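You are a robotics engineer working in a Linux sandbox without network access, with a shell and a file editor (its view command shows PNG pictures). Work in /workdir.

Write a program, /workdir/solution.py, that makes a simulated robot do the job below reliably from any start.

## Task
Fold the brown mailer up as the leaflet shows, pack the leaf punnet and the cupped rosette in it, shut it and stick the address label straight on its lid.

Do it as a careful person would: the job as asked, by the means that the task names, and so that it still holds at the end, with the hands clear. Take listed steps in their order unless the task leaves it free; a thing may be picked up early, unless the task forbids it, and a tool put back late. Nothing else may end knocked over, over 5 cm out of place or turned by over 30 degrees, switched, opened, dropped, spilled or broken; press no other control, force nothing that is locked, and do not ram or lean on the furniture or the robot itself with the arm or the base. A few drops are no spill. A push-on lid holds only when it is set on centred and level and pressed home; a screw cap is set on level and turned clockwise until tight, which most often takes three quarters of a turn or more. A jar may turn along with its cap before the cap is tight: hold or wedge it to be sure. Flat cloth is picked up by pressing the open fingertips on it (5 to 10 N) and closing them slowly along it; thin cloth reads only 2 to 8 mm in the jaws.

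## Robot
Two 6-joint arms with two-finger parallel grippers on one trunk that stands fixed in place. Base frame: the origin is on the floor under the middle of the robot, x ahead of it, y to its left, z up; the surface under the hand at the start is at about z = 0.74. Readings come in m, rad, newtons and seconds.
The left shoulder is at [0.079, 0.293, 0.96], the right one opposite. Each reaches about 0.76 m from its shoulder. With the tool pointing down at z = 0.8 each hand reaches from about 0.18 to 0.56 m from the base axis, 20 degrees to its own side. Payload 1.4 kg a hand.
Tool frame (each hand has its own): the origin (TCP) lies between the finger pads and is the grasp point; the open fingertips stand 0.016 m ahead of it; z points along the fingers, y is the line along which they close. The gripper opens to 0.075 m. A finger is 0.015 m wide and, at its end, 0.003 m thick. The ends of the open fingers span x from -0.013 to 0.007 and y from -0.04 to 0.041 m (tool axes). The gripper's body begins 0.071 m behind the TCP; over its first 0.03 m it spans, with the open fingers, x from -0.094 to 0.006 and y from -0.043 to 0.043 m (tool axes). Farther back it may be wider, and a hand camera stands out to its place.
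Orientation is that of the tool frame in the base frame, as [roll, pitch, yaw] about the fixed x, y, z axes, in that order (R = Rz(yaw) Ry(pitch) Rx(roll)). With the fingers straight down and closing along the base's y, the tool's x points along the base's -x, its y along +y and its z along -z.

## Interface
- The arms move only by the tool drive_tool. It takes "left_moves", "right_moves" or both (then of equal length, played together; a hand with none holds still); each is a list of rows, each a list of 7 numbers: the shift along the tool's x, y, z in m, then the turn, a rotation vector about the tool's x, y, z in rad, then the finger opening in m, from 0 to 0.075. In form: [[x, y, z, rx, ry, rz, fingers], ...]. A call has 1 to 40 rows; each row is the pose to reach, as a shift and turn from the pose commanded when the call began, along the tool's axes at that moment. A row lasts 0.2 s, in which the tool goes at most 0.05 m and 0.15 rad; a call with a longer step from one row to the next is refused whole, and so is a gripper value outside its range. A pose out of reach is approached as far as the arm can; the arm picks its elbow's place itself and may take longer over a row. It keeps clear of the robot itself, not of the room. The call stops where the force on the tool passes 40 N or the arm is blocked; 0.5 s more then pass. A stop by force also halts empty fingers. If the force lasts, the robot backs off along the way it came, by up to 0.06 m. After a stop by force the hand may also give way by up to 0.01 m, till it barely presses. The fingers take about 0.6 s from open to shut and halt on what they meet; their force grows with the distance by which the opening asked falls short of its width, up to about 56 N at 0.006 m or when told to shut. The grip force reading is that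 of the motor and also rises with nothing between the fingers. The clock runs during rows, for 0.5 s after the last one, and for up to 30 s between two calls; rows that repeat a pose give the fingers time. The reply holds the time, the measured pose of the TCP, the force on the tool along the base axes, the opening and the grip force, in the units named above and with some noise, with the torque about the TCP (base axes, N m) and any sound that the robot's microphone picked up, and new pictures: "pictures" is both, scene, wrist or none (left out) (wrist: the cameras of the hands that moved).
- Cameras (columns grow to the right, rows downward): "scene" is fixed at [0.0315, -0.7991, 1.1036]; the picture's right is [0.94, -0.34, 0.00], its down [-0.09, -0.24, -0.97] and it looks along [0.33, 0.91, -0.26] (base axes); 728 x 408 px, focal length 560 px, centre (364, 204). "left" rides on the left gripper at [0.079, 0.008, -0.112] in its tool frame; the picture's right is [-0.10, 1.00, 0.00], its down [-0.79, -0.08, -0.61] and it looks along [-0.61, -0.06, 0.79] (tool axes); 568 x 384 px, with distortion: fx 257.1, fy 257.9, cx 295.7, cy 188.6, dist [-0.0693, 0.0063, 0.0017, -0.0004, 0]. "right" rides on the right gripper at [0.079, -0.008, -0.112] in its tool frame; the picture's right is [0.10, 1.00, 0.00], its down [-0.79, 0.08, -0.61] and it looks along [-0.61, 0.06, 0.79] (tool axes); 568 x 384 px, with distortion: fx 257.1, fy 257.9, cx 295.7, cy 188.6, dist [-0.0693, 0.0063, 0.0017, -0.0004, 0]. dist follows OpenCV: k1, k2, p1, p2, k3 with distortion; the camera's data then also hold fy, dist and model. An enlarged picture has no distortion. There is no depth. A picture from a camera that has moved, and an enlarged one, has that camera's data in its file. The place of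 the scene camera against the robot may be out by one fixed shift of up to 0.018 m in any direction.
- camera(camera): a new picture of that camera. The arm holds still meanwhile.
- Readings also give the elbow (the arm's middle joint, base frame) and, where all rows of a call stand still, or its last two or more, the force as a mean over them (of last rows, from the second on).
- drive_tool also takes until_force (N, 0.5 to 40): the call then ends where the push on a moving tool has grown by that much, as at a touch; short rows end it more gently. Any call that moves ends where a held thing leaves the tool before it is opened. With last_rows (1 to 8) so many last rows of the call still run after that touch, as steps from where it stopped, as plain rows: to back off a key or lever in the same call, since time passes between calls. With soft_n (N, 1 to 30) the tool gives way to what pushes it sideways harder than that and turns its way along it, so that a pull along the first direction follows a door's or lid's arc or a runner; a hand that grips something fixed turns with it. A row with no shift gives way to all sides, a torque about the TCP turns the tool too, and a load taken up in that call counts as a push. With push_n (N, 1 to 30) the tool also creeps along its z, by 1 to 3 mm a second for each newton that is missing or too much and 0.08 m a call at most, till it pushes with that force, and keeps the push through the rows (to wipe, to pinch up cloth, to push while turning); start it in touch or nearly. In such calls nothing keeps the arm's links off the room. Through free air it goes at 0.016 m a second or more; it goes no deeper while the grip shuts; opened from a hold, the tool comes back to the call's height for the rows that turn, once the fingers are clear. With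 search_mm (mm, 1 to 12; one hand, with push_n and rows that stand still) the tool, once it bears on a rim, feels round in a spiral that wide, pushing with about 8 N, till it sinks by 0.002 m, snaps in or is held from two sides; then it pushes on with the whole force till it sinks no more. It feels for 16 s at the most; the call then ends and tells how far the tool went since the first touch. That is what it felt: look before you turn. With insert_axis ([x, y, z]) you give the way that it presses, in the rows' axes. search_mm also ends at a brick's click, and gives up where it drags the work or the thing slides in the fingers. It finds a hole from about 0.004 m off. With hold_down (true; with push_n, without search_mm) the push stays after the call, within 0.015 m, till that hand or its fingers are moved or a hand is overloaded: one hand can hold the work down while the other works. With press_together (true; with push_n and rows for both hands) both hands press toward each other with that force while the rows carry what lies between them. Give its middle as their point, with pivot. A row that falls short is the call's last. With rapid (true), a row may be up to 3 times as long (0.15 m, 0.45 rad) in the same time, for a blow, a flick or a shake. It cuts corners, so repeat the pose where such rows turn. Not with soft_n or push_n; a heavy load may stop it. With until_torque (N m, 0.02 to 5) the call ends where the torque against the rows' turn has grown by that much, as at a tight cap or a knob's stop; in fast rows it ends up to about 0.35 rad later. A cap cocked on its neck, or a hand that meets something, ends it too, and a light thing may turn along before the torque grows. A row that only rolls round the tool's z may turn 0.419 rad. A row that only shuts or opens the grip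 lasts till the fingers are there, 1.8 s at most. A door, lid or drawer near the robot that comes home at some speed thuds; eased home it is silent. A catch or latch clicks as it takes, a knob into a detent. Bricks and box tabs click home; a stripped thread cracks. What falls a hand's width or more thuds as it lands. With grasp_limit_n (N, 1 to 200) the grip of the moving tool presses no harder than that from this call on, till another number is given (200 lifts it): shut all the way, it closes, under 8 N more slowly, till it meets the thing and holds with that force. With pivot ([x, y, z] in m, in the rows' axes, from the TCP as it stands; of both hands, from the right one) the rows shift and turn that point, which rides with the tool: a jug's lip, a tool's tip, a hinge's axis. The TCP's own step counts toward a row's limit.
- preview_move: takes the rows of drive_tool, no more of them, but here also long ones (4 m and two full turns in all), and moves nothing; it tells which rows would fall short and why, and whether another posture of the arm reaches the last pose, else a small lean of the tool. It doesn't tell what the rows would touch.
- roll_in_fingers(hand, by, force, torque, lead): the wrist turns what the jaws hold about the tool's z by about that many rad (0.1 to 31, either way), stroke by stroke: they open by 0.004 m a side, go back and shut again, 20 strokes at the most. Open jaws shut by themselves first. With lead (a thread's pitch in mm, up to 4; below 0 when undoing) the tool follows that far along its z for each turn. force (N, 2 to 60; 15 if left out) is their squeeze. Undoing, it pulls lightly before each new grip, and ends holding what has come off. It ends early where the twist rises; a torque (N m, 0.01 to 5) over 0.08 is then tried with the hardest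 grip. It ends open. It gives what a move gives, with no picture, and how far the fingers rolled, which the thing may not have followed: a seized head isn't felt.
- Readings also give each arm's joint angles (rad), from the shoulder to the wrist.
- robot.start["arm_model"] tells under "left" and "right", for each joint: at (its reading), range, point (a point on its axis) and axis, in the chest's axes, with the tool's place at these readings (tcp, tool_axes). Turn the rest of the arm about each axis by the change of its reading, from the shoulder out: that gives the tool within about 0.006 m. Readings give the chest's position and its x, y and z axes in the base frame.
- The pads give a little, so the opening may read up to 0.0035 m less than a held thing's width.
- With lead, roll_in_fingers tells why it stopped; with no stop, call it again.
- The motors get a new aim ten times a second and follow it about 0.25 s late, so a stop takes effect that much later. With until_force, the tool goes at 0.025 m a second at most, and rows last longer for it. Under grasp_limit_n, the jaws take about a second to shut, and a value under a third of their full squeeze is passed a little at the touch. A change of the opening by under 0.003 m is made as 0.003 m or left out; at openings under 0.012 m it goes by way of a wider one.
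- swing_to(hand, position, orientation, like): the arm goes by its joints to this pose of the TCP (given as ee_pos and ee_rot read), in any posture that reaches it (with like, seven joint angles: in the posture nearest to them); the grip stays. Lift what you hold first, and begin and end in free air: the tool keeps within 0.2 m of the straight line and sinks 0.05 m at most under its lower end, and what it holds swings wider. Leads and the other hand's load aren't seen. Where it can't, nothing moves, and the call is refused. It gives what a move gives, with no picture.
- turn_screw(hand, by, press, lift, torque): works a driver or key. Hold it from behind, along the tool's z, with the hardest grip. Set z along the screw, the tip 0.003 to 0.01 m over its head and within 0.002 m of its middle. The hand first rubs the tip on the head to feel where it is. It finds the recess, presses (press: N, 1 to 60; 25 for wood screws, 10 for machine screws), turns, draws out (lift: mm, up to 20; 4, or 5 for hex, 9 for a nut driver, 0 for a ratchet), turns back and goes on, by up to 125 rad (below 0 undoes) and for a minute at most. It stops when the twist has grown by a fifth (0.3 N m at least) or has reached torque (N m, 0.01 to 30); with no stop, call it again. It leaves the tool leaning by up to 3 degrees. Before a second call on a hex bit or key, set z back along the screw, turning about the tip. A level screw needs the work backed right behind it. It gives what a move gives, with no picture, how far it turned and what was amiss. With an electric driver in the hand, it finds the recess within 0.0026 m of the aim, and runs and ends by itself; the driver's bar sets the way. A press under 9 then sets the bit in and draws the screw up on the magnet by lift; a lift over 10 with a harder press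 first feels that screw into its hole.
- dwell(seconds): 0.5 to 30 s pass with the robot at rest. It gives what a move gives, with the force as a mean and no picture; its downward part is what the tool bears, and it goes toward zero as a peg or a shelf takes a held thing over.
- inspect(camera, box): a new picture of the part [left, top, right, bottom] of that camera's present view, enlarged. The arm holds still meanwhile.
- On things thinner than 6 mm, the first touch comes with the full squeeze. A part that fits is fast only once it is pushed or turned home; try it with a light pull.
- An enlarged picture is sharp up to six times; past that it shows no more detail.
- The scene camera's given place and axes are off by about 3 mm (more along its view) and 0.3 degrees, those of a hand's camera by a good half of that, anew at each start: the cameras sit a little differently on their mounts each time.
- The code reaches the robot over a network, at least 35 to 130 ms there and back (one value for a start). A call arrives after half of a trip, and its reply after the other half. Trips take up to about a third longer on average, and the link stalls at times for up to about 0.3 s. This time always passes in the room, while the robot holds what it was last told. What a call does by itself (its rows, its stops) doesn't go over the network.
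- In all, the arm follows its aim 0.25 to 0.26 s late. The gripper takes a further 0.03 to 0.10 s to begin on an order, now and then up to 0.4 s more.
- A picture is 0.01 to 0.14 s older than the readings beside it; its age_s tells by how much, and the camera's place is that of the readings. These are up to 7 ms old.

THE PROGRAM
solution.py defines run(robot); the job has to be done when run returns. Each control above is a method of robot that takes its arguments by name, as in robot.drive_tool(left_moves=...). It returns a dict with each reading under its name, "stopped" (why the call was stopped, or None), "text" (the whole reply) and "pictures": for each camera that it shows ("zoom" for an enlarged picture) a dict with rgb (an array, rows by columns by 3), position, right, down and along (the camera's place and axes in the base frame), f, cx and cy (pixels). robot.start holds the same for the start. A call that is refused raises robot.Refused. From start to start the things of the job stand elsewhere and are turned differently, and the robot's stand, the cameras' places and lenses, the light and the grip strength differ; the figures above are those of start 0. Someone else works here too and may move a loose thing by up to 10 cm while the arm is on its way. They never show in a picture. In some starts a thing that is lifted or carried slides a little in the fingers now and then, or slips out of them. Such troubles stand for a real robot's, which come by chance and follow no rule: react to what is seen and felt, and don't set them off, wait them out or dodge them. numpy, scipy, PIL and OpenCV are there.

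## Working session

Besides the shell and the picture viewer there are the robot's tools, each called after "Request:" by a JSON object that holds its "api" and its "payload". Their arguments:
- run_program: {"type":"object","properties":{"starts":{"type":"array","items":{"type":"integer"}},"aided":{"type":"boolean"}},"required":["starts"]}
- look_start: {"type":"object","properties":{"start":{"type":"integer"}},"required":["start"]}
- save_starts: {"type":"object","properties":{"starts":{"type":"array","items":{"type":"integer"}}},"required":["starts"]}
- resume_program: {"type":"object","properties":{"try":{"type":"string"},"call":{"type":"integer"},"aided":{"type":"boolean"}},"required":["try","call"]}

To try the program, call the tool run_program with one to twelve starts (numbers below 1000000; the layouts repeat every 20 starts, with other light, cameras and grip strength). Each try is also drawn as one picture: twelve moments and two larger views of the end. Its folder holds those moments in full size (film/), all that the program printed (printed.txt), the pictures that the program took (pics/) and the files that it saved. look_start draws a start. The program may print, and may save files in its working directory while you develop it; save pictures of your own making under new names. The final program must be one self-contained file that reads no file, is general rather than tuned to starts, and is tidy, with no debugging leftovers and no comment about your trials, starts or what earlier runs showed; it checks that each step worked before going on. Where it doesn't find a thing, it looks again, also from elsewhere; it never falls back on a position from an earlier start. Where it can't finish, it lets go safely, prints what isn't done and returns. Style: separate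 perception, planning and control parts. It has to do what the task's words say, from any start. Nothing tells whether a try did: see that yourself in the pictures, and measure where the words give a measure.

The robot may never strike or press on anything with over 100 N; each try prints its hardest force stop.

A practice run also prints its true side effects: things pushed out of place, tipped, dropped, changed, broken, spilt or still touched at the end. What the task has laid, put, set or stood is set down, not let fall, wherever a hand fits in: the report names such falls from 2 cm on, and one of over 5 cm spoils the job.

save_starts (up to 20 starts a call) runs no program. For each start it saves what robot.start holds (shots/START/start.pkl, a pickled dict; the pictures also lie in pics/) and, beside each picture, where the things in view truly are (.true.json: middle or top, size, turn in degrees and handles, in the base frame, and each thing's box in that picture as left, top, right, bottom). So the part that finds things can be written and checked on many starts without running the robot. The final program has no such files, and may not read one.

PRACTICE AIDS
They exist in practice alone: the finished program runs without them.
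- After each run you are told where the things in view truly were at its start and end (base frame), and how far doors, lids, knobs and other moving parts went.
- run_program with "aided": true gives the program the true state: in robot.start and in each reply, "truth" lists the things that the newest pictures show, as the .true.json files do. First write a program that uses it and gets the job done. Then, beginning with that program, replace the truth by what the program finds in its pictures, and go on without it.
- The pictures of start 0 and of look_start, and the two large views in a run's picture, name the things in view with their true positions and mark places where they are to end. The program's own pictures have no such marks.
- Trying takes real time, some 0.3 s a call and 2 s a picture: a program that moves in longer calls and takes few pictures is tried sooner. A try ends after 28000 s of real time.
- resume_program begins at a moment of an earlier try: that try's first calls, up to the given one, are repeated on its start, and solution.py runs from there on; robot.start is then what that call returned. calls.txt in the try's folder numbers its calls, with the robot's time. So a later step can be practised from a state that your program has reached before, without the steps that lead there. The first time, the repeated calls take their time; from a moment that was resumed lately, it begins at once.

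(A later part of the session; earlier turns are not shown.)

```bash
cd /workdir; cat src/c_cam.py src/d_flat.py src/e_plan.py src/e_stroke.py
```

```text
# ======================================================================
# Perception: cameras
# ======================================================================

class Picture:
    """A picture with its lens and the pose of its camera in the base frame."""

    def __init__(self, data):
        self.rgb = np.asarray(data["rgb"])
        self.height, self.width = self.rgb.shape[:2]
        self.focal = np.array([data["f"], data.get("fy", data["f"])], float)
        self.centre = np.array([data["cx"], data["cy"]], float) - PIXEL_ORIGIN
        self.dist = None if data.get("dist") is None else np.asarray(data["dist"], float)
        U, _, V = np.linalg.svd(np.array([data["right"], data["down"], data["along"]], float).T)
        self.pose = pose(U @ V, data["position"])
        self.hand = None
        self.free = np.ones((self.height, self.width), np.float32)

    def pixels(self, points):
        """Where points given in the camera's frame appear."""
        depth = np.maximum(points[..., 2], 1e-3)
        x, y = points[..., 0] / depth, points[..., 1] / depth
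        if self.dist is not None:
            k1, k2, p1, p2, k3 = self.dist
            r2 = np.minimum(x * x + y * y, 4.0)
            gain = 1 + r2 * (k1 + r2 * (k2 + r2 * k3))
            x, y = (x * gain + 2 * p1 * x * y + p2 * (r2 + 2 * x * x),
                    y * gain + p1 * (r2 + 2 * y * y) + 2 * p2 * x * y)
        return self.centre + self.focal * np.stack([x, y], -1)

    def project(self, points):
        return self.pixels(apply(inv(self.pose), points))

    def rays(self, pixels):
        """Directions of sight in the base frame."""
        seen = (np.asarray(pixels, float) - self.centre) / self.focal
        x, y = seen[..., 0], seen[..., 1]
        if self.dist is not None:
            k1, k2, p1, p2, k3 = self.dist
            for _ in range(8):
                r2 = x * x + y * y
                gain = 1 + r2 * (k1 + r2 * (k2 + r2 * k3))
                x, y = ((seen[..., 0] - 2 * p1 * x * y - p2 * (r2 + 2 * x * x)) / gain,
                        (seen[..., 1] - p1 * (r2 + 2 * y * y) - 2 * p2 * x * y) / gain)
        return np.stack([x, y, np.ones_like(x)], -1) @ self.pose[:3, :3].T

    def on_level(self, pixels, z):
        rays = self.rays(pixels)
        return self.pose[:3, 3] + rays * ((z - self.pose[2, 3]) / rays[..., 2:3])

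    def sees(self, points):
        """Which points, given in the camera's frame, fall on a free part of the picture."""
        ahead = (points[..., 2] > 0.02) & (np.hypot(points[..., 0], points[..., 1]) < 1.7 * points[..., 2])
        return ahead & (sample(self.free, self.pixels(points), 0.0) > 0.99)

    def brightness(self, blur):
        return np.log(cv2.GaussianBlur(self.rgb.astype(np.float32).sum(2), (0, 0), blur) + 30)

    def level_view(self, image, z, corner, size, cell):
        """An image of this camera redrawn on a level plane (rows along x), and where it is valid."""
        i, j = np.meshgrid(np.arange(size[0]), np.arange(size[1]), indexing="ij")
        points = apply(inv(self.pose), np.stack([corner[0] + i * cell, corner[1] + j * cell, np.full(i.shape, z)], -1))
        return sample(image, self.pixels(points)), self.sees(points)


PIXEL_ORIGIN = 0.0


def sample(image, pixels, outside=None):
    """Values of an image at fractional pixels."""
    shape = pixels.shape[:-1]
    flat = np.clip(pixels.reshape(-1, 2), -1e4, 1e4).astype(np.float32)
    count = len(flat)
    if count == 0:
        return np.zeros(shape + image.shape[2:], image.dtype)
    flat = np.resize(flat, (-(-count // 512), 512, 2))
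    border = cv2.BORDER_REPLICATE if outside is None else cv2.BORDER_CONSTANT
    values = cv2.remap(image, flat, None, cv2.INTER_LINEAR, borderMode=border, borderValue=outside or 0)
    return values.reshape((-1,) + image.shape[2:])[:count].reshape(shape + image.shape[2:])


# ======================================================================
# Perception: the flat blank, and the calibration of the arms against it
# ======================================================================

BLANK_HALF = MM * np.array([
    (0, 265), (48, 265), (54, 263.7), (61.4, 258.6), (66.2, 251), (67.6, 245), (67.6, 208), (72.7, 208),
    (72.7, 201.4), (126.3, 182.1), (126.3, 155.8), (117.6, 144.1), (106, 131.8), (98.7, 125.7), (90.6, 120.7),
    (81, 117.1), (72.5, 116.4), (72.3, 112.9), (79.8, 112.9), (80.5, 110.2), (100.3, 109.3), (125.1, 94.6),
    (125.1, 56.9), (121.3, 53.3), (125, 50.6), (147.6, 50.6), (147.6, 46.5), (214.6, 43.7), (214.6, 10),
    (217, 5), (217, 0), (217, -5), (214.6, -10), (214.6, -43.7), (147.6, -46.5), (147.6, -50.6), (125, -50.6),
    (121.3, -53.3), (125.1, -56.9), (125.1, -94.6), (100.3, -109.3), (80.5, -110.2), (79.8, -112.9),
    (11.5, -112.9), (8, -104), (0, -101)])
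SLOT = MM * np.array([(74, 11.3), (74, -11.3), (79.3, -11.3), (79.3, 11.3), (74, 11.3)])


def outline_samples(step=0.003):
    """Points along the upper edges of the flat blank, and their outward normals."""
    points, normals = [], []
    for line in (BLANK_HALF, SLOT):
        for a, b in zip(line[:-1], line[1:]):
            length = np.linalg.norm(b - a)
            if length > 0.007:
                along = (b - a) / length
                for s in np.linspace(0.002, length - 0.002, max(2, int(length / step))):
                    for side in (1, -1):
                        points.append(np.r_[(a + s * along) * [side, 1], CARD / 2])
                        normals.append([-side * along[1], along[0], 0])
    return np.array(points), np.array(normals)


OUTLINE, OUTLINE_NORMALS = outline_samples()


def search_blank(picture, table, count=4):
    """Likely poses of the flat blank, best first, by matching its outline all over the table."""
    cell, corner, size = 0.004, (-0.1, -0.6), (240, 300)
    view, valid = picture.level_view(picture.brightness(1.0), table + CARD, corner, size, cell)
    valid = cv2.erode(valid.astype(np.uint8), np.ones((3, 3), np.uint8))
    slope = np.stack([cv2.Sobel(view, cv2.CV_32F, 0, 1), cv2.Sobel(view, cv2.CV_32F, 1, 0)], -1) / 4
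    slope *= (valid / np.maximum(np.linalg.norm(slope, axis=2), 0.15))[..., None]
    slope = cv2.GaussianBlur(slope, (0, 0), 1.3)
    reach, found = 72, []
    for yaw in np.arange(0, 360, 3) * DEG:
        R = rot_z(yaw)
        cells = np.round(OUTLINE @ R.T / cell).astype(int) + reach
        template = np.zeros((2 * reach + 1, 2 * reach + 1, 2), np.float32)
        np.add.at(template, (cells[:, 0], cells[:, 1]), -(OUTLINE_NORMALS @ R.T)[:, :2])
        score = cv2.matchTemplate(slope, template, cv2.TM_CCORR)
        i, j = np.unravel_index(score.argmax(), score.shape)
        found.append((score[i, j], yaw, [corner[0] + (i + reach) * cell, corner[1] + (j + reach) * cell]))
    best = []
    for _, yaw, xy in sorted(found, key=lambda f: -f[0]):
        if all(abs(wrap(yaw - other)) > 5 * DEG for other, _ in best):
            best.append((yaw, xy))
    return [pose(rot_z(yaw), [*xy, table + CARD / 2]) for yaw, xy in best[:count]]


class OutlineFit:
    """The pose of the flat blank in a camera's frame, fitted to the edges of its picture."""

    def __init__(self, picture, start, reaches):
        image = picture.brightness(0.7)
        self.pose = start
        for reach in reaches:
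            points = apply(self.pose, OUTLINE)
            at = picture.pixels(points)
            along = picture.pixels(apply(self.pose, OUTLINE + np.cross(OUTLINE_NORMALS, Z) * MM)) - at
            across = np.c_[-along[:, 1], along[:, 0]] / (np.linalg.norm(along, axis=1, keepdims=True) + 1e-9)
            outward = picture.pixels(apply(self.pose, OUTLINE + OUTLINE_NORMALS * MM)) - at
            across *= np.sign((outward * across).sum(1, keepdims=True))
            offset, fall = steepest_fall(image, at, across, reach)
            visible = picture.sees(points)
            usable = visible & (fall > 0.04)
            slopes = np.stack([((picture.pixels(apply(twist(1e-4 * e), points)) - at) * across).sum(1) / 1e-4
                               for e in np.eye(6)], 1)
            step = np.zeros(6)
            for _ in range(5):
                weight = usable / (1 + ((offset - slopes @ step) / (0.2 * reach + 0.1)) ** 2)
                self.information = slopes.T @ (slopes * weight[:, None]) + np.diag([1e4] * 3 + [1e2] * 3)
                step = np.linalg.solve(self.information, slopes.T @ (weight * offset))
            self.pose = twist(step) @ self.pose
        self.matched = int((usable & (np.abs(offset - slopes @ step) < 1)).sum())
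        self.share = self.matched / max(int(visible.sum()), 1)
        self.good = self.matched > 70 and self.share > 0.62


def steepest_fall(image, at, across, reach):
    """Offset and size of the steepest fall in brightness along short lines through the given pixels."""
    steps = np.arange(-reach - 1, reach + 1.01, 0.5)
    profile = sample(image, at[:, None] + steps[None, :, None] * across[:, None])
    fall = profile[:, :-4] - profile[:, 4:]
    k, rows = np.clip(fall.argmax(1), 1, fall.shape[1] - 2), np.arange(len(at))
    a, b, c = fall[rows, k - 1], fall[rows, k], fall[rows, k + 1]
    return steps[k + 2] + 0.5 * np.clip(0.5 * (a - c) / np.minimum(a - 2 * b + c, -1e-6), -1, 1), b


def fit_blank(picture, guess, doubt):
    """Fit the blank near a guessed pose, when the camera's aim may be out by the angle `doubt`."""
    start = inv(picture.pose) @ guess
    if doubt > 0:
        image, best = picture.brightness(2.5), -np.inf
        points = apply(start, OUTLINE[::3])
        beside = apply(start, (OUTLINE + OUTLINE_NORMALS * MM)[::3])
        span = np.arange(-doubt, doubt + 1e-6, 0.8 * DEG)
        for roll in span[::2]:
            turns = [from_rotvec([a, b, roll]) for a in span for b in span]
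            turned = points @ np.transpose(turns, (0, 2, 1))
            at = picture.pixels(turned)
            out = picture.pixels(beside @ np.transpose(turns, (0, 2, 1))) - at
            out *= 4 / (np.linalg.norm(out, axis=-1, keepdims=True) + 1e-9)
            fall = np.clip(sample(image, at - out) - sample(image, at + out), -0.1, 0.2)
            score = (fall * picture.sees(turned)).sum(1)
            if score.max() > best:
                best, turn = score.max(), turns[score.argmax()]
        start = pose(turn, np.zeros(3)) @ start
    return OutlineFit(picture, start, (12, 10, 8, 6, 5, 4, 3, 3, 2, 2))


class Calibration:
    """How a hand truly lies, given its motors' readings."""

    PRIOR = np.r_[np.zeros(6), np.array([0.15, 0.11, 0.05, 0.09, 0.1, 0.06]) * DEG, 0.07 * DEG, 0.04 * DEG,
                  0.7 * DEG, np.zeros(6)]
    SPREAD = np.r_[np.full(6, 3 * DEG), np.full(6, 0.06 * DEG), 0.05 * DEG, 0.05 * DEG, 0.3 * DEG,
                   np.full(3, 1.2 * MM), np.full(3, 0.15 * DEG)]

    def __init__(self, hand, values=None):
        self.hand = hand
        self.values = self.PRIOR.copy() if values is None else values
        self.mount_error = twist(self.values[15:21])

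    @property
    def sag(self):
        return np.r_[self.values[12], self.values[12:15], self.values[14], self.values[14]]

    def error(self, q, sense, weight=None):
        """True minus read joint angles: offsets, play against the last motion, and sag."""
        weight = gravity_torque(self.hand, q) if weight is None else weight
        return self.values[:6] - self.values[6:12] * sense + self.sag * weight

    def tool(self, q, sense, weight=None):
        return forward(self.hand, q + self.error(q, sense, weight))


def calibrate(sightings, blank, table):
    """Fit both arms' calibrations and the pose of the flat blank to (picture, outline fit) pairs."""
    size = len(Calibration.PRIOR)
    floor = np.diag([0.3 * MM] * 3 + [0.06 * DEG] * 3) ** 2
    whiten = [np.linalg.inv(np.linalg.cholesky(np.linalg.inv(fit.information) + floor)) for _, fit in sightings]
    weights = [gravity_torque(p.hand, p.joints) for p, _ in sightings]

    def unpack(x):
        arms = {h: Calibration(h, Calibration.PRIOR + Calibration.SPREAD * x[k * size:(k + 1) * size])
                for k, h in enumerate(HANDS)}
        moved = pose(rot_z(0.1 * x[-1]) @ blank[:3, :3], [*(blank[:2, 3] + 0.05 * x[-4:-2]), table + CARD / 2 + 2 * MM * x[-2]])
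        return arms, moved

    def residuals(x):
        arms, moved = unpack(x)
        out = [x]
        for (p, fit), W, weight in zip(sightings, whiten, weights):
            camera = arms[p.hand].tool(p.joints, p.sense, weight) @ arms[p.hand].mount_error @ p.mount
            r = W @ untwist(inv(camera) @ moved @ inv(fit.pose))
            out.append(r / (1 + r @ r / 40) ** 0.25)
        return np.concatenate(out)

    return unpack(least_squares(residuals, np.zeros(2 * size + 4), max_nfev=15).x)



# ======================================================================
# Planning: free ways for the arms
# ======================================================================

class Room:
    """What one arm has to keep clear of."""

    def __init__(self, hand, boxes, other_arm, opening):
        self.hand, self.other_arm, self.opening = hand, other_arm, opening
        self.blocks = Blocks(boxes)

    def gaps(self, q):
        balls = arm_balls(self.hand, q, self.opening)
        return np.append(self.blocks.gaps(balls), gap_between(balls, self.other_arm) - 0.01)

    def way(self, start, goal, room=0.015):
        """Joint angles from start to goal with free straight stretches between them."""
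        near = [(q, np.minimum(self.gaps(q) - 0.002, room)) for q in (start, goal)]

        def free(q):
            need = np.minimum(*(least + 0.06 * np.abs(q - end).max() for end, least in near))
            return (self.gaps(q) >= np.minimum(need, room)).all()

        def joined(a, b):
            count = int(np.abs(b - a).max() / 0.035) + 1
            return all(free(a + (b - a) * k / count) for k in sorted(range(1, count + 1), key=lambda k: -(k & -k)))

        if joined(start, goal):
            return [goal]
        random = np.random.default_rng(0)
        trees = [[(start, None)], [(goal, None)]]
        for attempt in range(4000):
            grown, other = trees[attempt % 2], trees[1 - attempt % 2]
            aim = start + (goal - start) * random.uniform() + random.normal(size=6) * (0.25 + attempt / 3000)
            aim = np.clip(aim, JOINT_LOW + 0.1, JOINT_HIGH - 0.1)
            parent = min(grown, key=lambda node: np.linalg.norm(node[0] - aim))
            q = parent[0] + (aim - parent[0]) * min(1, 0.4 / np.linalg.norm(aim - parent[0]))
            if joined(parent[0], q):
                grown.append((q, parent))
                meeting = min(other, key=lambda node: np.linalg.norm(node[0] - q))
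                if joined(q, meeting[0]):
                    halves = [lineage(grown[-1]), lineage(meeting)][::1 - 2 * (attempt % 2)]
                    return straightened(halves[0][::-1] + halves[1], joined)
        raise Trouble(f"the {self.hand} arm finds no free way")


def lineage(node):
    return [] if node is None else [node[0]] + lineage(node[1])


def straightened(way, joined):
    """The way without its start and without the corners that can be cut."""
    kept, at = [], 0
    while at < len(way) - 1:
        at = next(k for k in range(len(way) - 1, at, -1) if k == at + 1 or joined(way[at], way[k]))
        kept.append(way[at])
    return kept


# ======================================================================
# Planning: strokes of a hand on the mailer
# ======================================================================

def orientation_grid(leans=90, rolls=24, widest=66 * DEG):
    """Evenly spread orientations of a tool that points more or less down."""
    k = np.arange(leans)
    by, toward = np.arccos(1 - (1 - np.cos(widest)) * k / (leans - 1)), k * np.pi * (3 - np.sqrt(5))
    leaned = rot_z(toward) @ rot_y(by) @ rot_z(-toward)
    return (leaned[:, None] @ rot_z(np.arange(rolls) * 2 * np.pi / rolls) @ DOWN).reshape(-1, 3, 3)


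ANY_WAY = orientation_grid()
TABLE = (shift([0.5, 0.0, TABLE_TOP - 0.1]), cuboid(2.0, 2.0, 0.2))


def shortage(have, want, scale):
    return (np.maximum(want - have, 0) / scale) ** 2


class Key:
    """A moment of a stroke: a point of the tool lies at a point of a panel and pushes.

    Lengths are in mm and forces in N, along the axes of the flat blank; `ways` are the tool's allowed orientations
    in the level frame of the mailer.
    """

    def __init__(self, mailer, panel, point, push=(0, 0, 0), opening=0, ways=ANY_WAY, tool=(0, 0, 0), rows=1,
                 stop=False, rigid=False, wait=0, settle=False, insist=False):
        self.mailer, self.panel, self.rows, self.rigid = mailer, panel, rows, rigid
        self.stop, self.wait, self.settle, self.insist = stop or settle or insist or wait > 0, wait, settle, insist
        self.point, self.push = np.array(point) * MM, np.array(push, float)
        self.opening, self.tool = opening * MM, TIP + np.array(tool) * MM
        self.ways = rot_z(yaw_of(mailer.pose)) @ np.reshape(ways, (-1, 3, 3))

    def place(self):
        return apply(self.mailer.poses()[self.panel], self.point)

    def force(self):
        return self.mailer.poses()[self.panel][:3, :3] @ self.push

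    def span(self):
        """The opening with which the hand is rated: what is held between the jaws is not in their way."""
        return max(self.opening, 0.022 * self.rigid)

    def poses(self):
        return tip_pose(self.ways, self.place(), self.tool)

    def slabs(self):
        """The panels as obstacles. Those being touched are thickened on their far side, so nothing goes through."""
        slabs = self.mailer.boxes()
        if self.opening == 0 and abs(self.point[2]) > CARD / 3:
            for name in family(self.panel):
                if name == self.panel or abs(self.mailer.angles[name]) < 20 * DEG and self.panel != "base":
                    slabs[name] = slabs[name][0] @ shift(-np.sign(self.point[2]) * BACKING / 2 * Z), PANELS[name].thick_slab
        return slabs

    def toward(self, other, t):
        """The moment a fraction t of the way to the other key."""
        between = copy.copy(other)
        between.mailer = self.mailer.toward(other.mailer, t)
        point = self.point if self.panel == other.panel else apply(inv(self.mailer.poses()[other.panel]), self.place())
        push = self.force() @ self.mailer.poses()[other.panel][:3, :3]
        between.point, between.push = point + t * (other.point - point), push + t * (other.push - push)
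        between.opening = self.opening + t * (other.opening - self.opening)
        between.tool = self.tool + t * (other.tool - self.tool)
        between.stop = other.stop and t == 1
        return between


class Judge:
    """Rates poses of one hand: 0 is comfortable and clear of everything, a few is tight, 100 or more will not do."""

    def __init__(self, arm, things, other_arm):
        self.arm, self.other_arm = arm, other_arm
        self.things = Blocks({"plinth": PLINTH} | things)

    def parts(self, poses, opening, slabs):
        """The costs of each pose by cause; `slabs` are the panels, which only the fingertips may come near."""
        q = inverse(self.arm.hand, poses)
        margin = joint_margin(q - self.arm.calibration.values[:6])
        costs = {"joints": shortage(margin, 0.3, 0.12) + 100 * (margin < 0.06),
                 "stretch": shortage(q[:, 2] - FOREARM_BEND, 1.1, 0.25)}
        live = np.flatnonzero(margin >= 0.06)
        if len(live) == 0:
            return costs
        balls = arm_balls(self.arm.hand, q[live], opening)
        tips = apply(poses[live], TIP + np.outer([-0.5, 0.5], Y) * opening)
        from_tips = np.linalg.norm(balls[:, :, None, :3] - tips[:, None], axis=3).min(2)
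        padded = balls + np.clip(0.16 * from_tips - 5 * MM, -5 * MM, 8 * MM)[..., None] * [0, 0, 0, 1]
        panels = Blocks({"table": TABLE} | slabs)
        found = dict(zip(panels.names, shortage(panels.gaps(padded[:, :-5]), 0, 3 * MM)))
        gaps = self.things.gaps(balls[:, :-5])
        found |= zip(self.things.names, shortage(gaps, 15 * MM, 6 * MM) + 100 * (gaps < 2 * MM))
        gap = gap_between(balls, self.other_arm)
        found["other arm"] = shortage(gap, 35 * MM, 10 * MM) + 100 * (gap < 10 * MM)
        for name, cost in found.items():
            costs[name] = np.zeros(len(poses))
            costs[name][live] = cost
        return costs

    def cost(self, poses, opening, slabs):
        return sum(self.parts(poses, opening, slabs).values()) + 0.5 * (1 + poses[:, 2, 2])


class Stroke:
    """The rows of a stroke through its keys, with the tool turned the best way at each."""

    def __init__(self, judge, keys, step=0.008):
        self.hand = judge.arm.hand
        chosen, self.cost = self._best_ways(judge, keys)
        self.rows = [(chosen[0], keys[0])]
        for A, B, a, b in zip(chosen, chosen[1:], keys, keys[1:]):
            way = 2 * np.linalg.norm(a.toward(b, 0.5).place() - a.place())
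            turn = np.abs(inverse(self.hand, A) - inverse(self.hand, B)).max()
            count = max(b.rows, int(max(way / step, turn / 0.09) + 0.5))
            for t in np.arange(1, count + 1) / count:
                key = a.toward(b, t)
                self.rows.append((tip_pose(blend(A, B, t)[:3, :3], key.place(), key.tool), key))

    def _best_ways(self, judge, keys, kept=250):
        layers, total, before, best = [], None, None, None
        for key in keys:
            poses = key.poses()
            cost = judge.cost(poses, key.span(), key.slabs())
            best = best if key.rigid else np.argsort(cost)[:kept]
            q, cost, parents = inverse(self.hand, poses[best]), cost[best], None
            if total is not None:
                moves = total + 2 * ((q[:, None] - before) ** 2).sum(2) + 1e4 * key.rigid * (1 - np.eye(len(q), len(before)))
                parents, cost = moves.argmin(1), cost + moves.min(1)
            layers.append((poses[best], parents))
            total, before = cost, q
        at, chosen = total.argmin(), []
        for poses, parents in layers[::-1]:
            chosen.insert(0, poses[at])
            at = None if parents is None else parents[at]
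        return chosen, total.min()

    def samples(self, count=10):
        return [self.rows[int(k)] for k in np.linspace(0, len(self.rows) - 1, count)]

    def swept(self):
        """The balls of the arm all along the stroke."""
        return np.vstack([arm_balls(self.hand, inverse(self.hand, T), key.opening) for T, key in self.samples()])

    def slabs(self):
        """The panels all along the stroke."""
        seen = {}
        for _, key in self.samples():
            for name, (T, slab) in key.mailer.boxes().items():
                seen[name, T.round(3).tobytes()] = T, slab
        return seen
```

```bash
cd /workdir; cat src/f_ctl.py dev/common2.py dev/spy.py dev/e44.py dev/off.py
```

```text
# ======================================================================
# Control
# ======================================================================

OPEN = 0.075
STIFFNESS = np.array([80.0, 80.0, 80.0, 10.0, 10.0, 10.0])
FRICTION = np.array([0.38, 0.18, 0.39, 0.78, 0.78, 0.75]) * DEG
FRICTION_PER_TORQUE = np.array([0.0, 0.14, 0.12, 0.0, 0.0, 0.0]) * DEG
HABIT_SPREAD = np.r_[np.full(6, 0.25), np.full(6, 0.03), 0.07]


class Arm:
    """What is known of one arm, and the commands that make up for its friction."""

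    def __init__(self, hand, reply):
        self.hand = hand
        self.calibration = Calibration(hand)
        self.commanded = read_pose(reply, hand)
        self.joints = inverse(hand, self.commanded)
        self.aim = self.joints.copy()
        self.sense = np.zeros(6)
        self.bias = np.zeros(6)
        self.push = np.zeros(3)
        self.habits, self.habit_slopes, self.lessons = np.zeros(13), np.zeros((6, 13)), []
        self.opening = self.width = reply[hand + "_grip_width"]
        self.goal = self.tool()

    def tool(self):
        """The true pose of the TCP."""
        return self.calibration.tool(self.joints, self.sense, self.load(self.joints, self.push))

    def load(self, q, push):
        """The torque that bends each joint."""
        return gravity_torque(self.hand, q) - push @ jacobian(self.hand, q)[:3]

    def tip(self):
        return apply(self.tool(), TIP)

    def lag(self):
        """How far the fingertips have stayed from where they were sent."""
        return self.tip() - apply(self.goal, TIP)

    def reading_for(self, T):
        q = inverse(self.hand, T)
        return q - self.calibration.error(q, self.sense)

    def margin(self, T):
        return joint_margin(self.reading_for(T))

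    def command_for(self, T, push):
        """The pose to command next so that the TCP truly goes to T and the fingertips push with that force."""
        q0 = inverse(self.hand, T)
        if joint_margin(q0) < -0.15:
            raise Trouble(f"the {self.hand} arm cannot reach that pose")
        aim = q0 - self.calibration.error(q0, 0)
        self.sense = np.clip(self.sense + (aim - self.aim) / 0.0015, -1, 1)
        self.aim, self.goal, self.push = aim, T, np.asarray(push, float)
        friction = FRICTION + FRICTION_PER_TORQUE * np.abs(self.load(q0, self.push))
        droop = gravity_torque(self.hand, q0) / STIFFNESS
        self.habit_slopes = np.c_[np.diag(self.sense * friction), np.diag(-droop), -droop] * HABIT_SPREAD
        q = aim + self.sense * (friction + self.calibration.values[6:12]) + self.habit_slopes @ self.habits + self.bias
        q += self.push @ jacobian(self.hand, q0)[:3] * (1 / STIFFNESS + self.calibration.sag)
        return forward(self.hand, np.clip(q, JOINT_LOW + 0.004, JOINT_HIGH - 0.004))

    def shortfall(self):
        """By how much each joint's reading falls short of its aim."""
        return self.aim + self.sense * self.calibration.values[6:12] - self.joints

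    def learn(self):
        """At rest in free air: refit how much more friction and droop this arm has than is usual."""
        needed = self.shortfall() + self.habit_slopes @ self.habits + self.bias
        if np.abs(self.shortfall()).max() < 2.5 * DEG:
            self.lessons.append(np.c_[self.habit_slopes, needed] / (0.25 * DEG))
            rows = np.vstack(self.lessons)
            self.habits = np.linalg.solve(rows[:, :-1].T @ rows[:, :-1] + np.eye(13), rows[:, :-1].T @ rows[:, -1])

    def trim(self, gain=1.0, limit=np.inf):
        """Lean the commands on by what the joints fell short."""
        short = self.shortfall()
        short[np.abs(short) < 0.0012] = 0
        back = (short * self.sense < 0) | (np.abs(self.sense) < 1)
        self.sense = np.where(back & (short != 0), np.sign(short), self.sense)
        self.bias = np.clip(self.bias + gain * np.where(back, 0, short), -limit, limit)

    def start_afresh(self):
        """Take the measured pose as the commanded one, as the robot does after a stop."""
        self.commanded, self.aim = forward(self.hand, self.joints), self.joints.copy()
        self.sense, self.bias, self.push = np.zeros(6), np.zeros(6), np.zeros(3)
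        self.goal = self.tool()

    def update(self, reply):
        self.joints = inverse(self.hand, read_pose(reply, self.hand))
        self.width = reply[self.hand + "_grip_width"]
        self.force = np.array(reply[self.hand + "_contact_force"])


class Rig:
    """Moves the hands along true poses and takes pictures with true camera poses."""

    def __init__(self, robot):
        self.robot = robot
        self.arms = {h: Arm(h, robot.start) for h in HANDS}
        self.reply = robot.start
        self.heard = []

    def __getitem__(self, hand):
        return self.arms[hand]

    def play(self, tracks, openings=None, pushes=None, carrying=False, **options):
        """Run one true pose a row for each hand in `tracks`; shorter tracks wait at their end."""
        count = max(len(track) for track in tracks.values())
        commands = {}
        for hand, track in tracks.items():
            arm = self.arms[hand]
            widths = (openings or {}).get(hand, arm.opening)
            widths = list(np.atleast_1d(widths))
            forces = list(np.atleast_2d((pushes or {}).get(hand, arm.push)))
            rows = zip(*((list(items) + [items[-1]] * count)[:count] for items in (track, forces, widths)))
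            commands[hand] = [(arm.command_for(T, F), float(np.clip(w, 0, OPEN))) for T, F, w in rows]
        return self._drive(commands, carrying, options)

    def _drive(self, commands, carrying, options):
        while any(commands.values()):
            commands, moves = self._within_row_limits(commands), {}
            for hand, rows in commands.items():
                arm = self.arms[hand]
                back = inv(arm.commanded)
                moves[hand + "_moves"] = [[*map(float, untwist(back @ T)), w] for T, w in rows[:40]]
                arm.commanded, arm.opening = rows[:40][-1]
            self._take(self.robot.drive_tool(**moves, **options))
            text, done = self.reply["text"], 40
            let_go = re.search(r"stopped in row (\d+).*left the tool", text)
            if let_go and not carrying:
                count = len(next(iter(commands.values())))
                done = min(int(let_go[1]), count - 1)
                for hand, arm in self.arms.items():
                    commands.setdefault(hand, [(arm.commanded, arm.opening)] * count)
                    arm.commanded = read_pose(self.reply, hand)
            elif self.reply["stopped"] or "short" in text:
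                for hand in HANDS:
                    if self.reply["stopped"] or hand + " hand out of reach" in text:
                        self.arms[hand].start_afresh()
                return False
            commands = {hand: rows[done:] for hand, rows in commands.items()}
        return True

    def _within_row_limits(self, commands):
        last = {h: self.arms[h].commanded for h in commands}
        split = {h: [] for h in commands}
        for rows in zip(*commands.values()):
            steps = [untwist(inv(last[h]) @ T) for h, (T, _) in zip(commands, rows)]
            parts = int(max(max(np.linalg.norm(s[:3]) / 0.047, np.linalg.norm(s[3:]) / 0.14) for s in steps)) + 1
            for h, (T, width) in zip(commands, rows):
                split[h] += [(blend(last[h], T, k / parts, np.zeros(3)), width) for k in range(1, parts + 1)]
                last[h] = T
        return split

    def _take(self, reply):
        self.reply = reply
        for arm in self.arms.values():
            arm.update(reply)

    def line(self, hand, poses, speed):
        """Rows that take the fingertips straight through the given poses, at `speed` in m/s."""
        rows, last = [], self.arms[hand].goal
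        for T in poses:
            way = np.linalg.norm(apply(T, TIP) - apply(last, TIP))
            turn = np.linalg.norm(to_rotvec(last[:3, :3].T @ T[:3, :3]))
            count = int(max(way / (0.2 * speed), turn / min(0.11, 1.2 * speed))) + 1
            rows += [blend(last, T, k / count) for k in range(1, count + 1)]
            last = T
        return rows

    def swing(self, hand, poses):
        """Rows that go through the given poses evenly in the joints."""
        rows, last = [], inverse(hand, self.arms[hand].goal)
        for T in poses:
            q = inverse(hand, T)
            count = int(np.abs(q - last).max() / 0.08) + 1
            rows += [forward(hand, last + (q - last) * k / count) for k in range(1, count + 1)]
            last = q
        return rows

    def eased(self, hand, rows):
        """The same rows with a gentle end."""
        before = rows[-2] if len(rows) > 1 else self.arms[hand].goal
        return rows[:-1] + [blend(before, rows[-1], t) for t in (0.6, 0.9, 1.0, 1.0)]

    def move(self, hand, *poses, speed=0.08, opening=None, **options):
        rows = self.eased(hand, self.line(hand, poses, speed))
        return self.play({hand: rows}, None if opening is None else {hand: opening}, **options)

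    def settle(self, hand, tolerance=0.0008, tries=4, limit=0.03):
        """Trim the commands till the fingertips are where they were sent."""
        arm = self.arms[hand]
        for _ in range(tries):
            if np.linalg.norm(arm.lag()) < tolerance:
                return True
            arm.trim(limit=limit)
            self.play({hand: [arm.goal] * 2})
        return np.linalg.norm(arm.lag()) < tolerance

    def grip(self, hand, opening, rows=4, **options):
        return self.play({hand: [self.arms[hand].goal] * rows}, {hand: opening}, **options)

    def look(self, camera, box=None):
        """A new picture, enlarged if a box is given, with the true pose of its camera."""
        if box is None:
            picture = Picture(self.robot.camera(camera=camera)["pictures"][camera])
        else:
            picture = Picture(self.robot.inspect(camera=camera, box=[int(b) for b in box])["pictures"]["zoom"])
        if camera in HANDS:
            arm = self.arms[camera]
            picture.hand, picture.joints, picture.sense = camera, arm.joints.copy(), arm.sense.copy()
            picture.mount = inv(forward(camera, arm.joints)) @ picture.pose
            picture.pose = arm.tool() @ arm.calibration.mount_error @ picture.mount
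        mask_hands(picture, self.arms)
        return picture

def mask_hands(p,arms):
    p.free[:4]=p.free[-4:]=0; p.free[:,:4]=p.free[:,-4:]=0
SHORT={'front wall':'F','back wall':'B','lid':'L','tuck flap':'T'}
LONG={'front wall':'front','back wall':'back','lid':'lid','tuck flap':'tuck'}
for _s in('left','right'):
    for _n,_k,_l in(('outer wall','o','outer'),('wall top','t','top'),('inner wall','i','inner'),('front ear','fe','front ear'),('back ear','be','back ear'),('lid wing','w','wing')): SHORT[_s+' '+_n]=_s[0]+_k; LONG[_s+' '+_n]=_s+' '+_l
def lean(yaw,toward=0.0,by=0.0): return from_rotvec(np.cross(Z,heading(toward*DEG))*by*DEG)@rot_z(yaw*DEG)@DOWN
def angles(robot): return ' '.join(f"{SHORT[n]}={t['now']:.0f}" for n,t in sorted(robot.truth.items()) if n in SHORT and abs(t['now'])>1.5)
def where(robot):
    m=robot.truth.get('brown mailer'); return m and (m['centre'],m['yaw'],m['tilt'])
def lineage_of(n):
    n=PANELS[n].parent; return [] if n is None else [n]+lineage_of(n)
def about(p,axis,a):
    R=from_rotvec(unit(axis)*a*DEG); p=np.array(p,float)*MM; return pose(R,p-R@p)
def flat_pose(x,y,yaw): return pose(rot_z(yaw*DEG),[x,y,.7415])
def other(h): return 'left' if h=='right' else 'right'
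def describe(L,h,T):
    R=rot_z(-yaw_of(L.M.pose))@T[:3,:3]; by=np.arccos(-R[2,2]); to=np.arctan2(-R[1,2],-R[0,2]); x=(from_rotvec(np.cross(Z,heading(to))*-by)@R)[:,0]
    return '(%d,%d,%d)'%(np.arctan2(-x[1],-x[0])/DEG%360,to/DEG%360,by/DEG)
class Lab:
    def __init__(s,robot,rig,M,things):
        s.robot,s.rig,s.M=robot,rig,M; s.things={n:(T,cuboid(*np.ptp(b.corners,axis=0),b.thickness) if isinstance(b,Slab) else cuboid(*(2*np.array(b)))) for n,(T,b) in things.items()}; s.pics='both'
    def P(s,R,p,pt=TIP): return s.M.pose@tip_pose(R,np.array(p,float)*MM,pt)
    def F(s,f): return np.array(f,float)@s.M.pose[:3,:3].T
    def loc(s,h,pt=TIP): return (apply(inv(s.M.pose)@s.rig[h].tool(),pt)*1000).round(0)
    def force(s,h): return (s.rig[h].force@s.M.pose[:3,:3]).round(0)
    def balls(s,h): a=s.rig[h]; return arm_balls(h,inverse(h,a.tool()),a.width)
    def judge(s,h,o=None): return Judge(s.rig[h],s.things,s.balls(other(h)) if o is None else o)
    def room(s,h,g): return Room(h,{'table':TABLE,'plinth':PLINTH}|s.things|s.M.boxes(),s.balls(other(h)),g)
    def go(s,h,T,g=None):
        a=s.rig[h]; g=a.opening if g is None else g; q=inverse(h,T); assert a.margin(T)>0,('margin',a.margin(T),q)
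        way=s.room(h,max(g,a.width)).way(inverse(h,a.goal),q)
        s.rig.play({h:s.rig.eased(h,s.rig.swing(h,[forward(h,q) for q in way]))},{h:g},{h:[0,0,0]}); a.learn(); s.rig.settle(h,.0015,2); a.learn(); a.bias*=0
    def path(s,h,Ts,speed=0.04,g=None,f=None,ease=True,**o):
        rows=s.rig.line(h,Ts,speed); rows=s.rig.eased(h,rows) if ease else rows
        return s.rig.play({h:rows},None if g is None else {h:g},None if f is None else {h:s.F(f)},**o)
    def press(s,h,f): s.rig.play({h:[s.rig[h].goal]*5},None,{h:[[0,0,-f*k] for k in (.2,.45,.7,1,1)]})
    def unhold(s,h,up=40):
        a=s.rig[h]; s.rig.play({h:[a.goal]*3+s.rig.line(h,[shift([0,0,up*MM])@a.goal],0.06)},None,{h:[a.push*.6,a.push*.3,[0,0,0]]})
    def park(s,h):
        k=1 if h=='right' else -1; s.go(h,tip_pose(rot_z(k*0.3)@DOWN,[0.28,-k*0.33,0.93]))
    def see(s,tag='',move=True):
        r=s.robot; r.drive_tool(**{h+'_moves':[[0,0,0,0,0,0,s.rig[h].opening]] for h in HANDS},pictures='both'); s.take(move); print(tag,f'#{r.calls}',show(s.M))
    def take(s,move=True): s.M=true_mailer(s.robot.truth,s.M)
    def save(s,name): checkpoint(s.robot,name,s.rig,s.M,s.things)
    def plan(s,h,keys,o=None,verbose=True):
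        J=s.judge(h,o); S=Stroke(J,keys)
        if verbose:
            worst={}
            for T,k in S.rows:
                for n,c in J.parts(T[None],k.span(),k.slabs()).items(): worst[n]=max(worst.get(n,0),c[0])
            print(' plan %.1f'%S.cost,len(S.rows),'rows',*[describe(s,h,T) for T,k in S.samples(6)],{n:round(float(c),1) for n,c in worst.items() if c>0.5})
        return S
    def run(s,S,start=True,braced=False):
        h=S.hand; rows=[]; o=other(h)
        if start: s.go(h,S.rows[0][0],S.rows[0][1].opening)
        for j,(T,k) in enumerate(S.rows):
            rows.append((T,k))
            if k.stop or j==len(S.rows)-1:
                s.rig.play({h:[x[0] for x in rows]}|({o:[s.rig[o].goal]} if braced else {}),{h:[x[1].opening for x in rows]},{h:[x[1].force() for x in rows],o:[-x[1].force()*[1,1,0] for x in rows]},**({'pictures':s.pics} if k.stop else {})); rows=[]
                if k.stop and k.settle: s.rig.settle(h)
                if k.stop and k.insist:
                    for _ in range(6):
                        d=unit(k.force()*[1,1,0]); short=(s.rig[o].lag()-s.rig[h].lag())@d; print('    short %.0f'%(short*1000),s.rig[h].push@d)
                        if short<.006: break
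                        f=s.rig[h].push+d*min(1.5,.4+short*50); s.rig.play({x:[s.rig[x].goal]*4 for x in HANDS},None,{h:f,o:-f*[1,1,0]})
                if k.stop: print('  ',s.loc(h,k.tool),(apply(inv(s.M.pose),k.place())*1000).round(0),s.force(h),'%.0f'%(s.rig[h].width*1000),show(true_mailer(s.robot.truth,s.M)),s.loc(o) if braced else '')
                if k.stop and k.wait: s.robot.dwell(seconds=k.wait)
def lab(robot):
    robot,rig,M,things=restore(robot); return Lab(robot,rig,M,things)
def sgn(h): return 1 if h=='right' else -1
def part(S,a,b):
    S=copy.copy(S); S.rows=S.rows[a:b]; return S
def stops(S): return [j+1 for j,(T,k) in enumerate(S.rows) if k.stop]

import pickle,base64,zlib
np.set_printoptions(precision=2,suppress=True,linewidth=170)
class Spy:
    def __init__(s,robot,calls=0): s._r=robot; s.calls=calls; s.start=robot.start; s.Refused=robot.Refused; s.truth={}
    def __getattr__(s,n):
        f=getattr(s._r,n)
        def g(**k):
            r=f(**k); s.calls+=1
            with open('log.txt','a') as o: o.write(f"#{s.calls} {n} { {a:(len(b) if isinstance(b,list) else b) for a,b in k.items()} }\n"+'\n'.join(l for l in r['text'].split('\n') if 'truth' not in l)[:1500]+'\n')
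            if r.get('truth') and r.get('pictures'): s.truth={t['name'].replace('brown mailer ',''):t for t in r['truth']}
            if r.get('stopped') or 'short' in r['text']: print('  !!',s.calls,r.get('stopped'),[l[:200] for l in r['text'].split('\n') if 'short' in l])
            for l in r['text'].split('\n'):
                if 'sound' in l or 'click' in l or 'thud' in l or 'heard' in l: print('  ~~',s.calls,l[:150])
            return r
        return g
def _plain(o):
    if isinstance(o,Spy): return None
    if type(o).__module__==Spy.__module__: return ('@',type(o).__name__,{k:_plain(v) for k,v in o.__dict__.items() if k!='reply'})
    if isinstance(o,dict): return {k:_plain(v) for k,v in o.items()}
    if isinstance(o,(list,tuple)): return type(o)(_plain(v) for v in o)
    return o
def _rich(o):
    if isinstance(o,tuple) and len(o)==3 and isinstance(o[0],str) and o[0]=='@':
        x=object.__new__(globals()[o[1]]); x.__dict__.update({k:_rich(v) for k,v in o[2].items()}); return x
    if isinstance(o,dict): return {k:_rich(v) for k,v in o.items()}
    if isinstance(o,(list,tuple)): return type(o)(_rich(v) for v in o)
    return o
def keep(name,o): open(name+'.pkz','wb').write(zlib.compress(pickle.dumps(_plain(o)),1))
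def fetch(f): return _rich(pickle.loads(zlib.decompress(open(f,'rb').read())))
def checkpoint(robot,name,*o): keep('ck_'+name,(robot.calls,o)); print('checkpoint',name,'call',robot.calls)
def restore(robot):
    calls,o=_rich(pickle.loads(zlib.decompress(base64.b64decode(CHECKPOINT))))
    robot=Spy(robot,calls); rig=o[0]; rig.robot=robot; rig.reply=robot.start
    for a in rig.arms.values():
        for k,v in dict(push=np.zeros(3),habits=np.zeros(13),habit_slopes=np.zeros((6,13)),lessons=[]).items(): a.__dict__.setdefault(k,v)
    return (robot,)+tuple(o)

SHORT={'front wall':'F','back wall':'B','lid':'L','tuck flap':'T'}
LONG={'front wall':'front','back wall':'back','lid':'lid','tuck flap':'tuck'}
CENTRE={'base':(0,0),'front':(0,-80.2),'back':(0,80.7),'lid':(0,159),'tuck':(0,234.4)}
for _s in('left','right'):
    for _n,_k,_l,_c in(('outer wall','o','outer',(115,0)),('wall top','t','top',(149.7,0)),('inner wall','i','inner',(184,0)),('front ear','fe','front ear',(101.5,-79)),('back ear','be','back ear',(101.5,79)),('lid wing','w','wing',(95.2,159))):
        SHORT[_s+' '+_n]=_s[0]+_k; LONG[_s+' '+_n]=_s+' '+_l; CENTRE[_s+' '+_l]=(_c[0]*SIDE[_s],_c[1])
def true_mailer(T,M):
    M=M.folded(**{LONG[n]:t['now'] for n,t in T.items() if n in LONG}); seen={LONG[n]:t for n,t in T.items() if n in LONG}
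    if 'brown mailer' in T: seen['base']=T['brown mailer']
    hidden=[n for n in PANELS if n not in seen and n!='base' and any(c in seen for c in family(n))]; P0=flat=pose(rot_z(yaw_of(M.pose)),[*M.pose[:2,3],.7415])
    def make(x): return Mailer(P0@twist(x[:6]),M.angles|{n:M.angles[n]+a for n,a in zip(hidden,x[6:])})
    def res(x):
        Q=make(x).poses(); r=[x*[.01,.01,.05,.003,.003,.001,*[.001]*len(hidden)]]
        for n,t in seen.items():
            r.append(apply(Q[n],np.r_[CENTRE[n],0]*MM)-t['centre'])
            if 'axis' in t: a=Q[n][:3,:3]@PANELS[n].axis; r.append(0.1*(a*np.sign(a@t['axis'])-t['axis']))
        return np.concatenate(r)
    return make(least_squares(res,np.zeros(6+len(hidden))).x)
def show(M,brief=True):
    k={v:SHORT[n] for n,v in LONG.items()}; w=M.pose[:3,2]@rot_z(yaw_of(M.pose))
    return ' '.join(f"{k[n]}={a/DEG:.0f}" for n,a in M.angles.items() if abs(a)>2.5*DEG and not(brief and abs(a/DEG-90)<7 and k[n][1:] in('o','t','i','fe','be') and M.angles[n.split()[0]+' inner']>1.3))+' (%.0f %.0f %.0f %.1f)'%(*M.pose[:2,3]*1000,M.pose[2,3]*1000-741.5,yaw_of(M.pose)/DEG)+(' tilt u%.0f v%.0f'%tuple(w[:2]/DEG) if np.hypot(*w[:2])>1.5*DEG else '')
def sv(n,p): cv2.imwrite(n+'.png',p.rgb[...,::-1].astype(np.uint8))
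def zoom(L,n,h,t,r):
    p=L.rig.look(h); c=p.project(np.array([t]))[0]; sv(n,L.rig.look(h,[max(0,c[0]-r*1.5),max(0,c[1]-r),min(p.width-1,c[0]+r*1.5),min(p.height-1,c[1]+r)]))
def grips(): return [(lam,f,tip_pose(rot_x(lam*DEG)@rot_z(f*np.pi/2)@DOWN,[0,-.024,0])) for lam in (35,40,45,50,55,60,65) for f in(1,-1)]
def plan(L):
    import json
    for s in range(20):
        t=[t for t in json.load(open(f'../shots/{s}/pics/000_scene.true.json'))['things'] if t['name']=='address label']
        if not t: print(s,'none'); continue
        t=t[0]; F=pose(rot_z(t['yaw']*DEG),t['centre']); J=Judge(L.rig['right'],{},NONE)
        print(s,t['centre'][:2],t['yaw'],[(l,f,int(J.cost((F@G)[None],.03,{})[0])) for l,f,G in grips() if J.cost((F@G)[None],.03,{})[0]<4])
    for x in(.38,.42):
      for yaw in(-105,-90,-75):
        F=flat_pose(x,-.02,yaw)@shift([.025,0,.07]); print(x,yaw,[(l,f,int(J.cost((F@G)[None],.03,{})[0])) for l,f,G in grips() if J.cost((F@G)[None],.03,{})[0]<4])
# offline: python3 off.py ck e  -> calls plan(L)
import sys,time; exec(open('lib.py').read()); exec(open('common2.py').read())
def load(f):
    calls,(rig,M,things)=fetch(f); return Lab(None,rig,M,things)
if __name__=='__main__':
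    exec(open(sys.argv[2]).read()); t=time.time(); plan(load(sys.argv[1])); print('%.1fs'%(time.time()-t))
```

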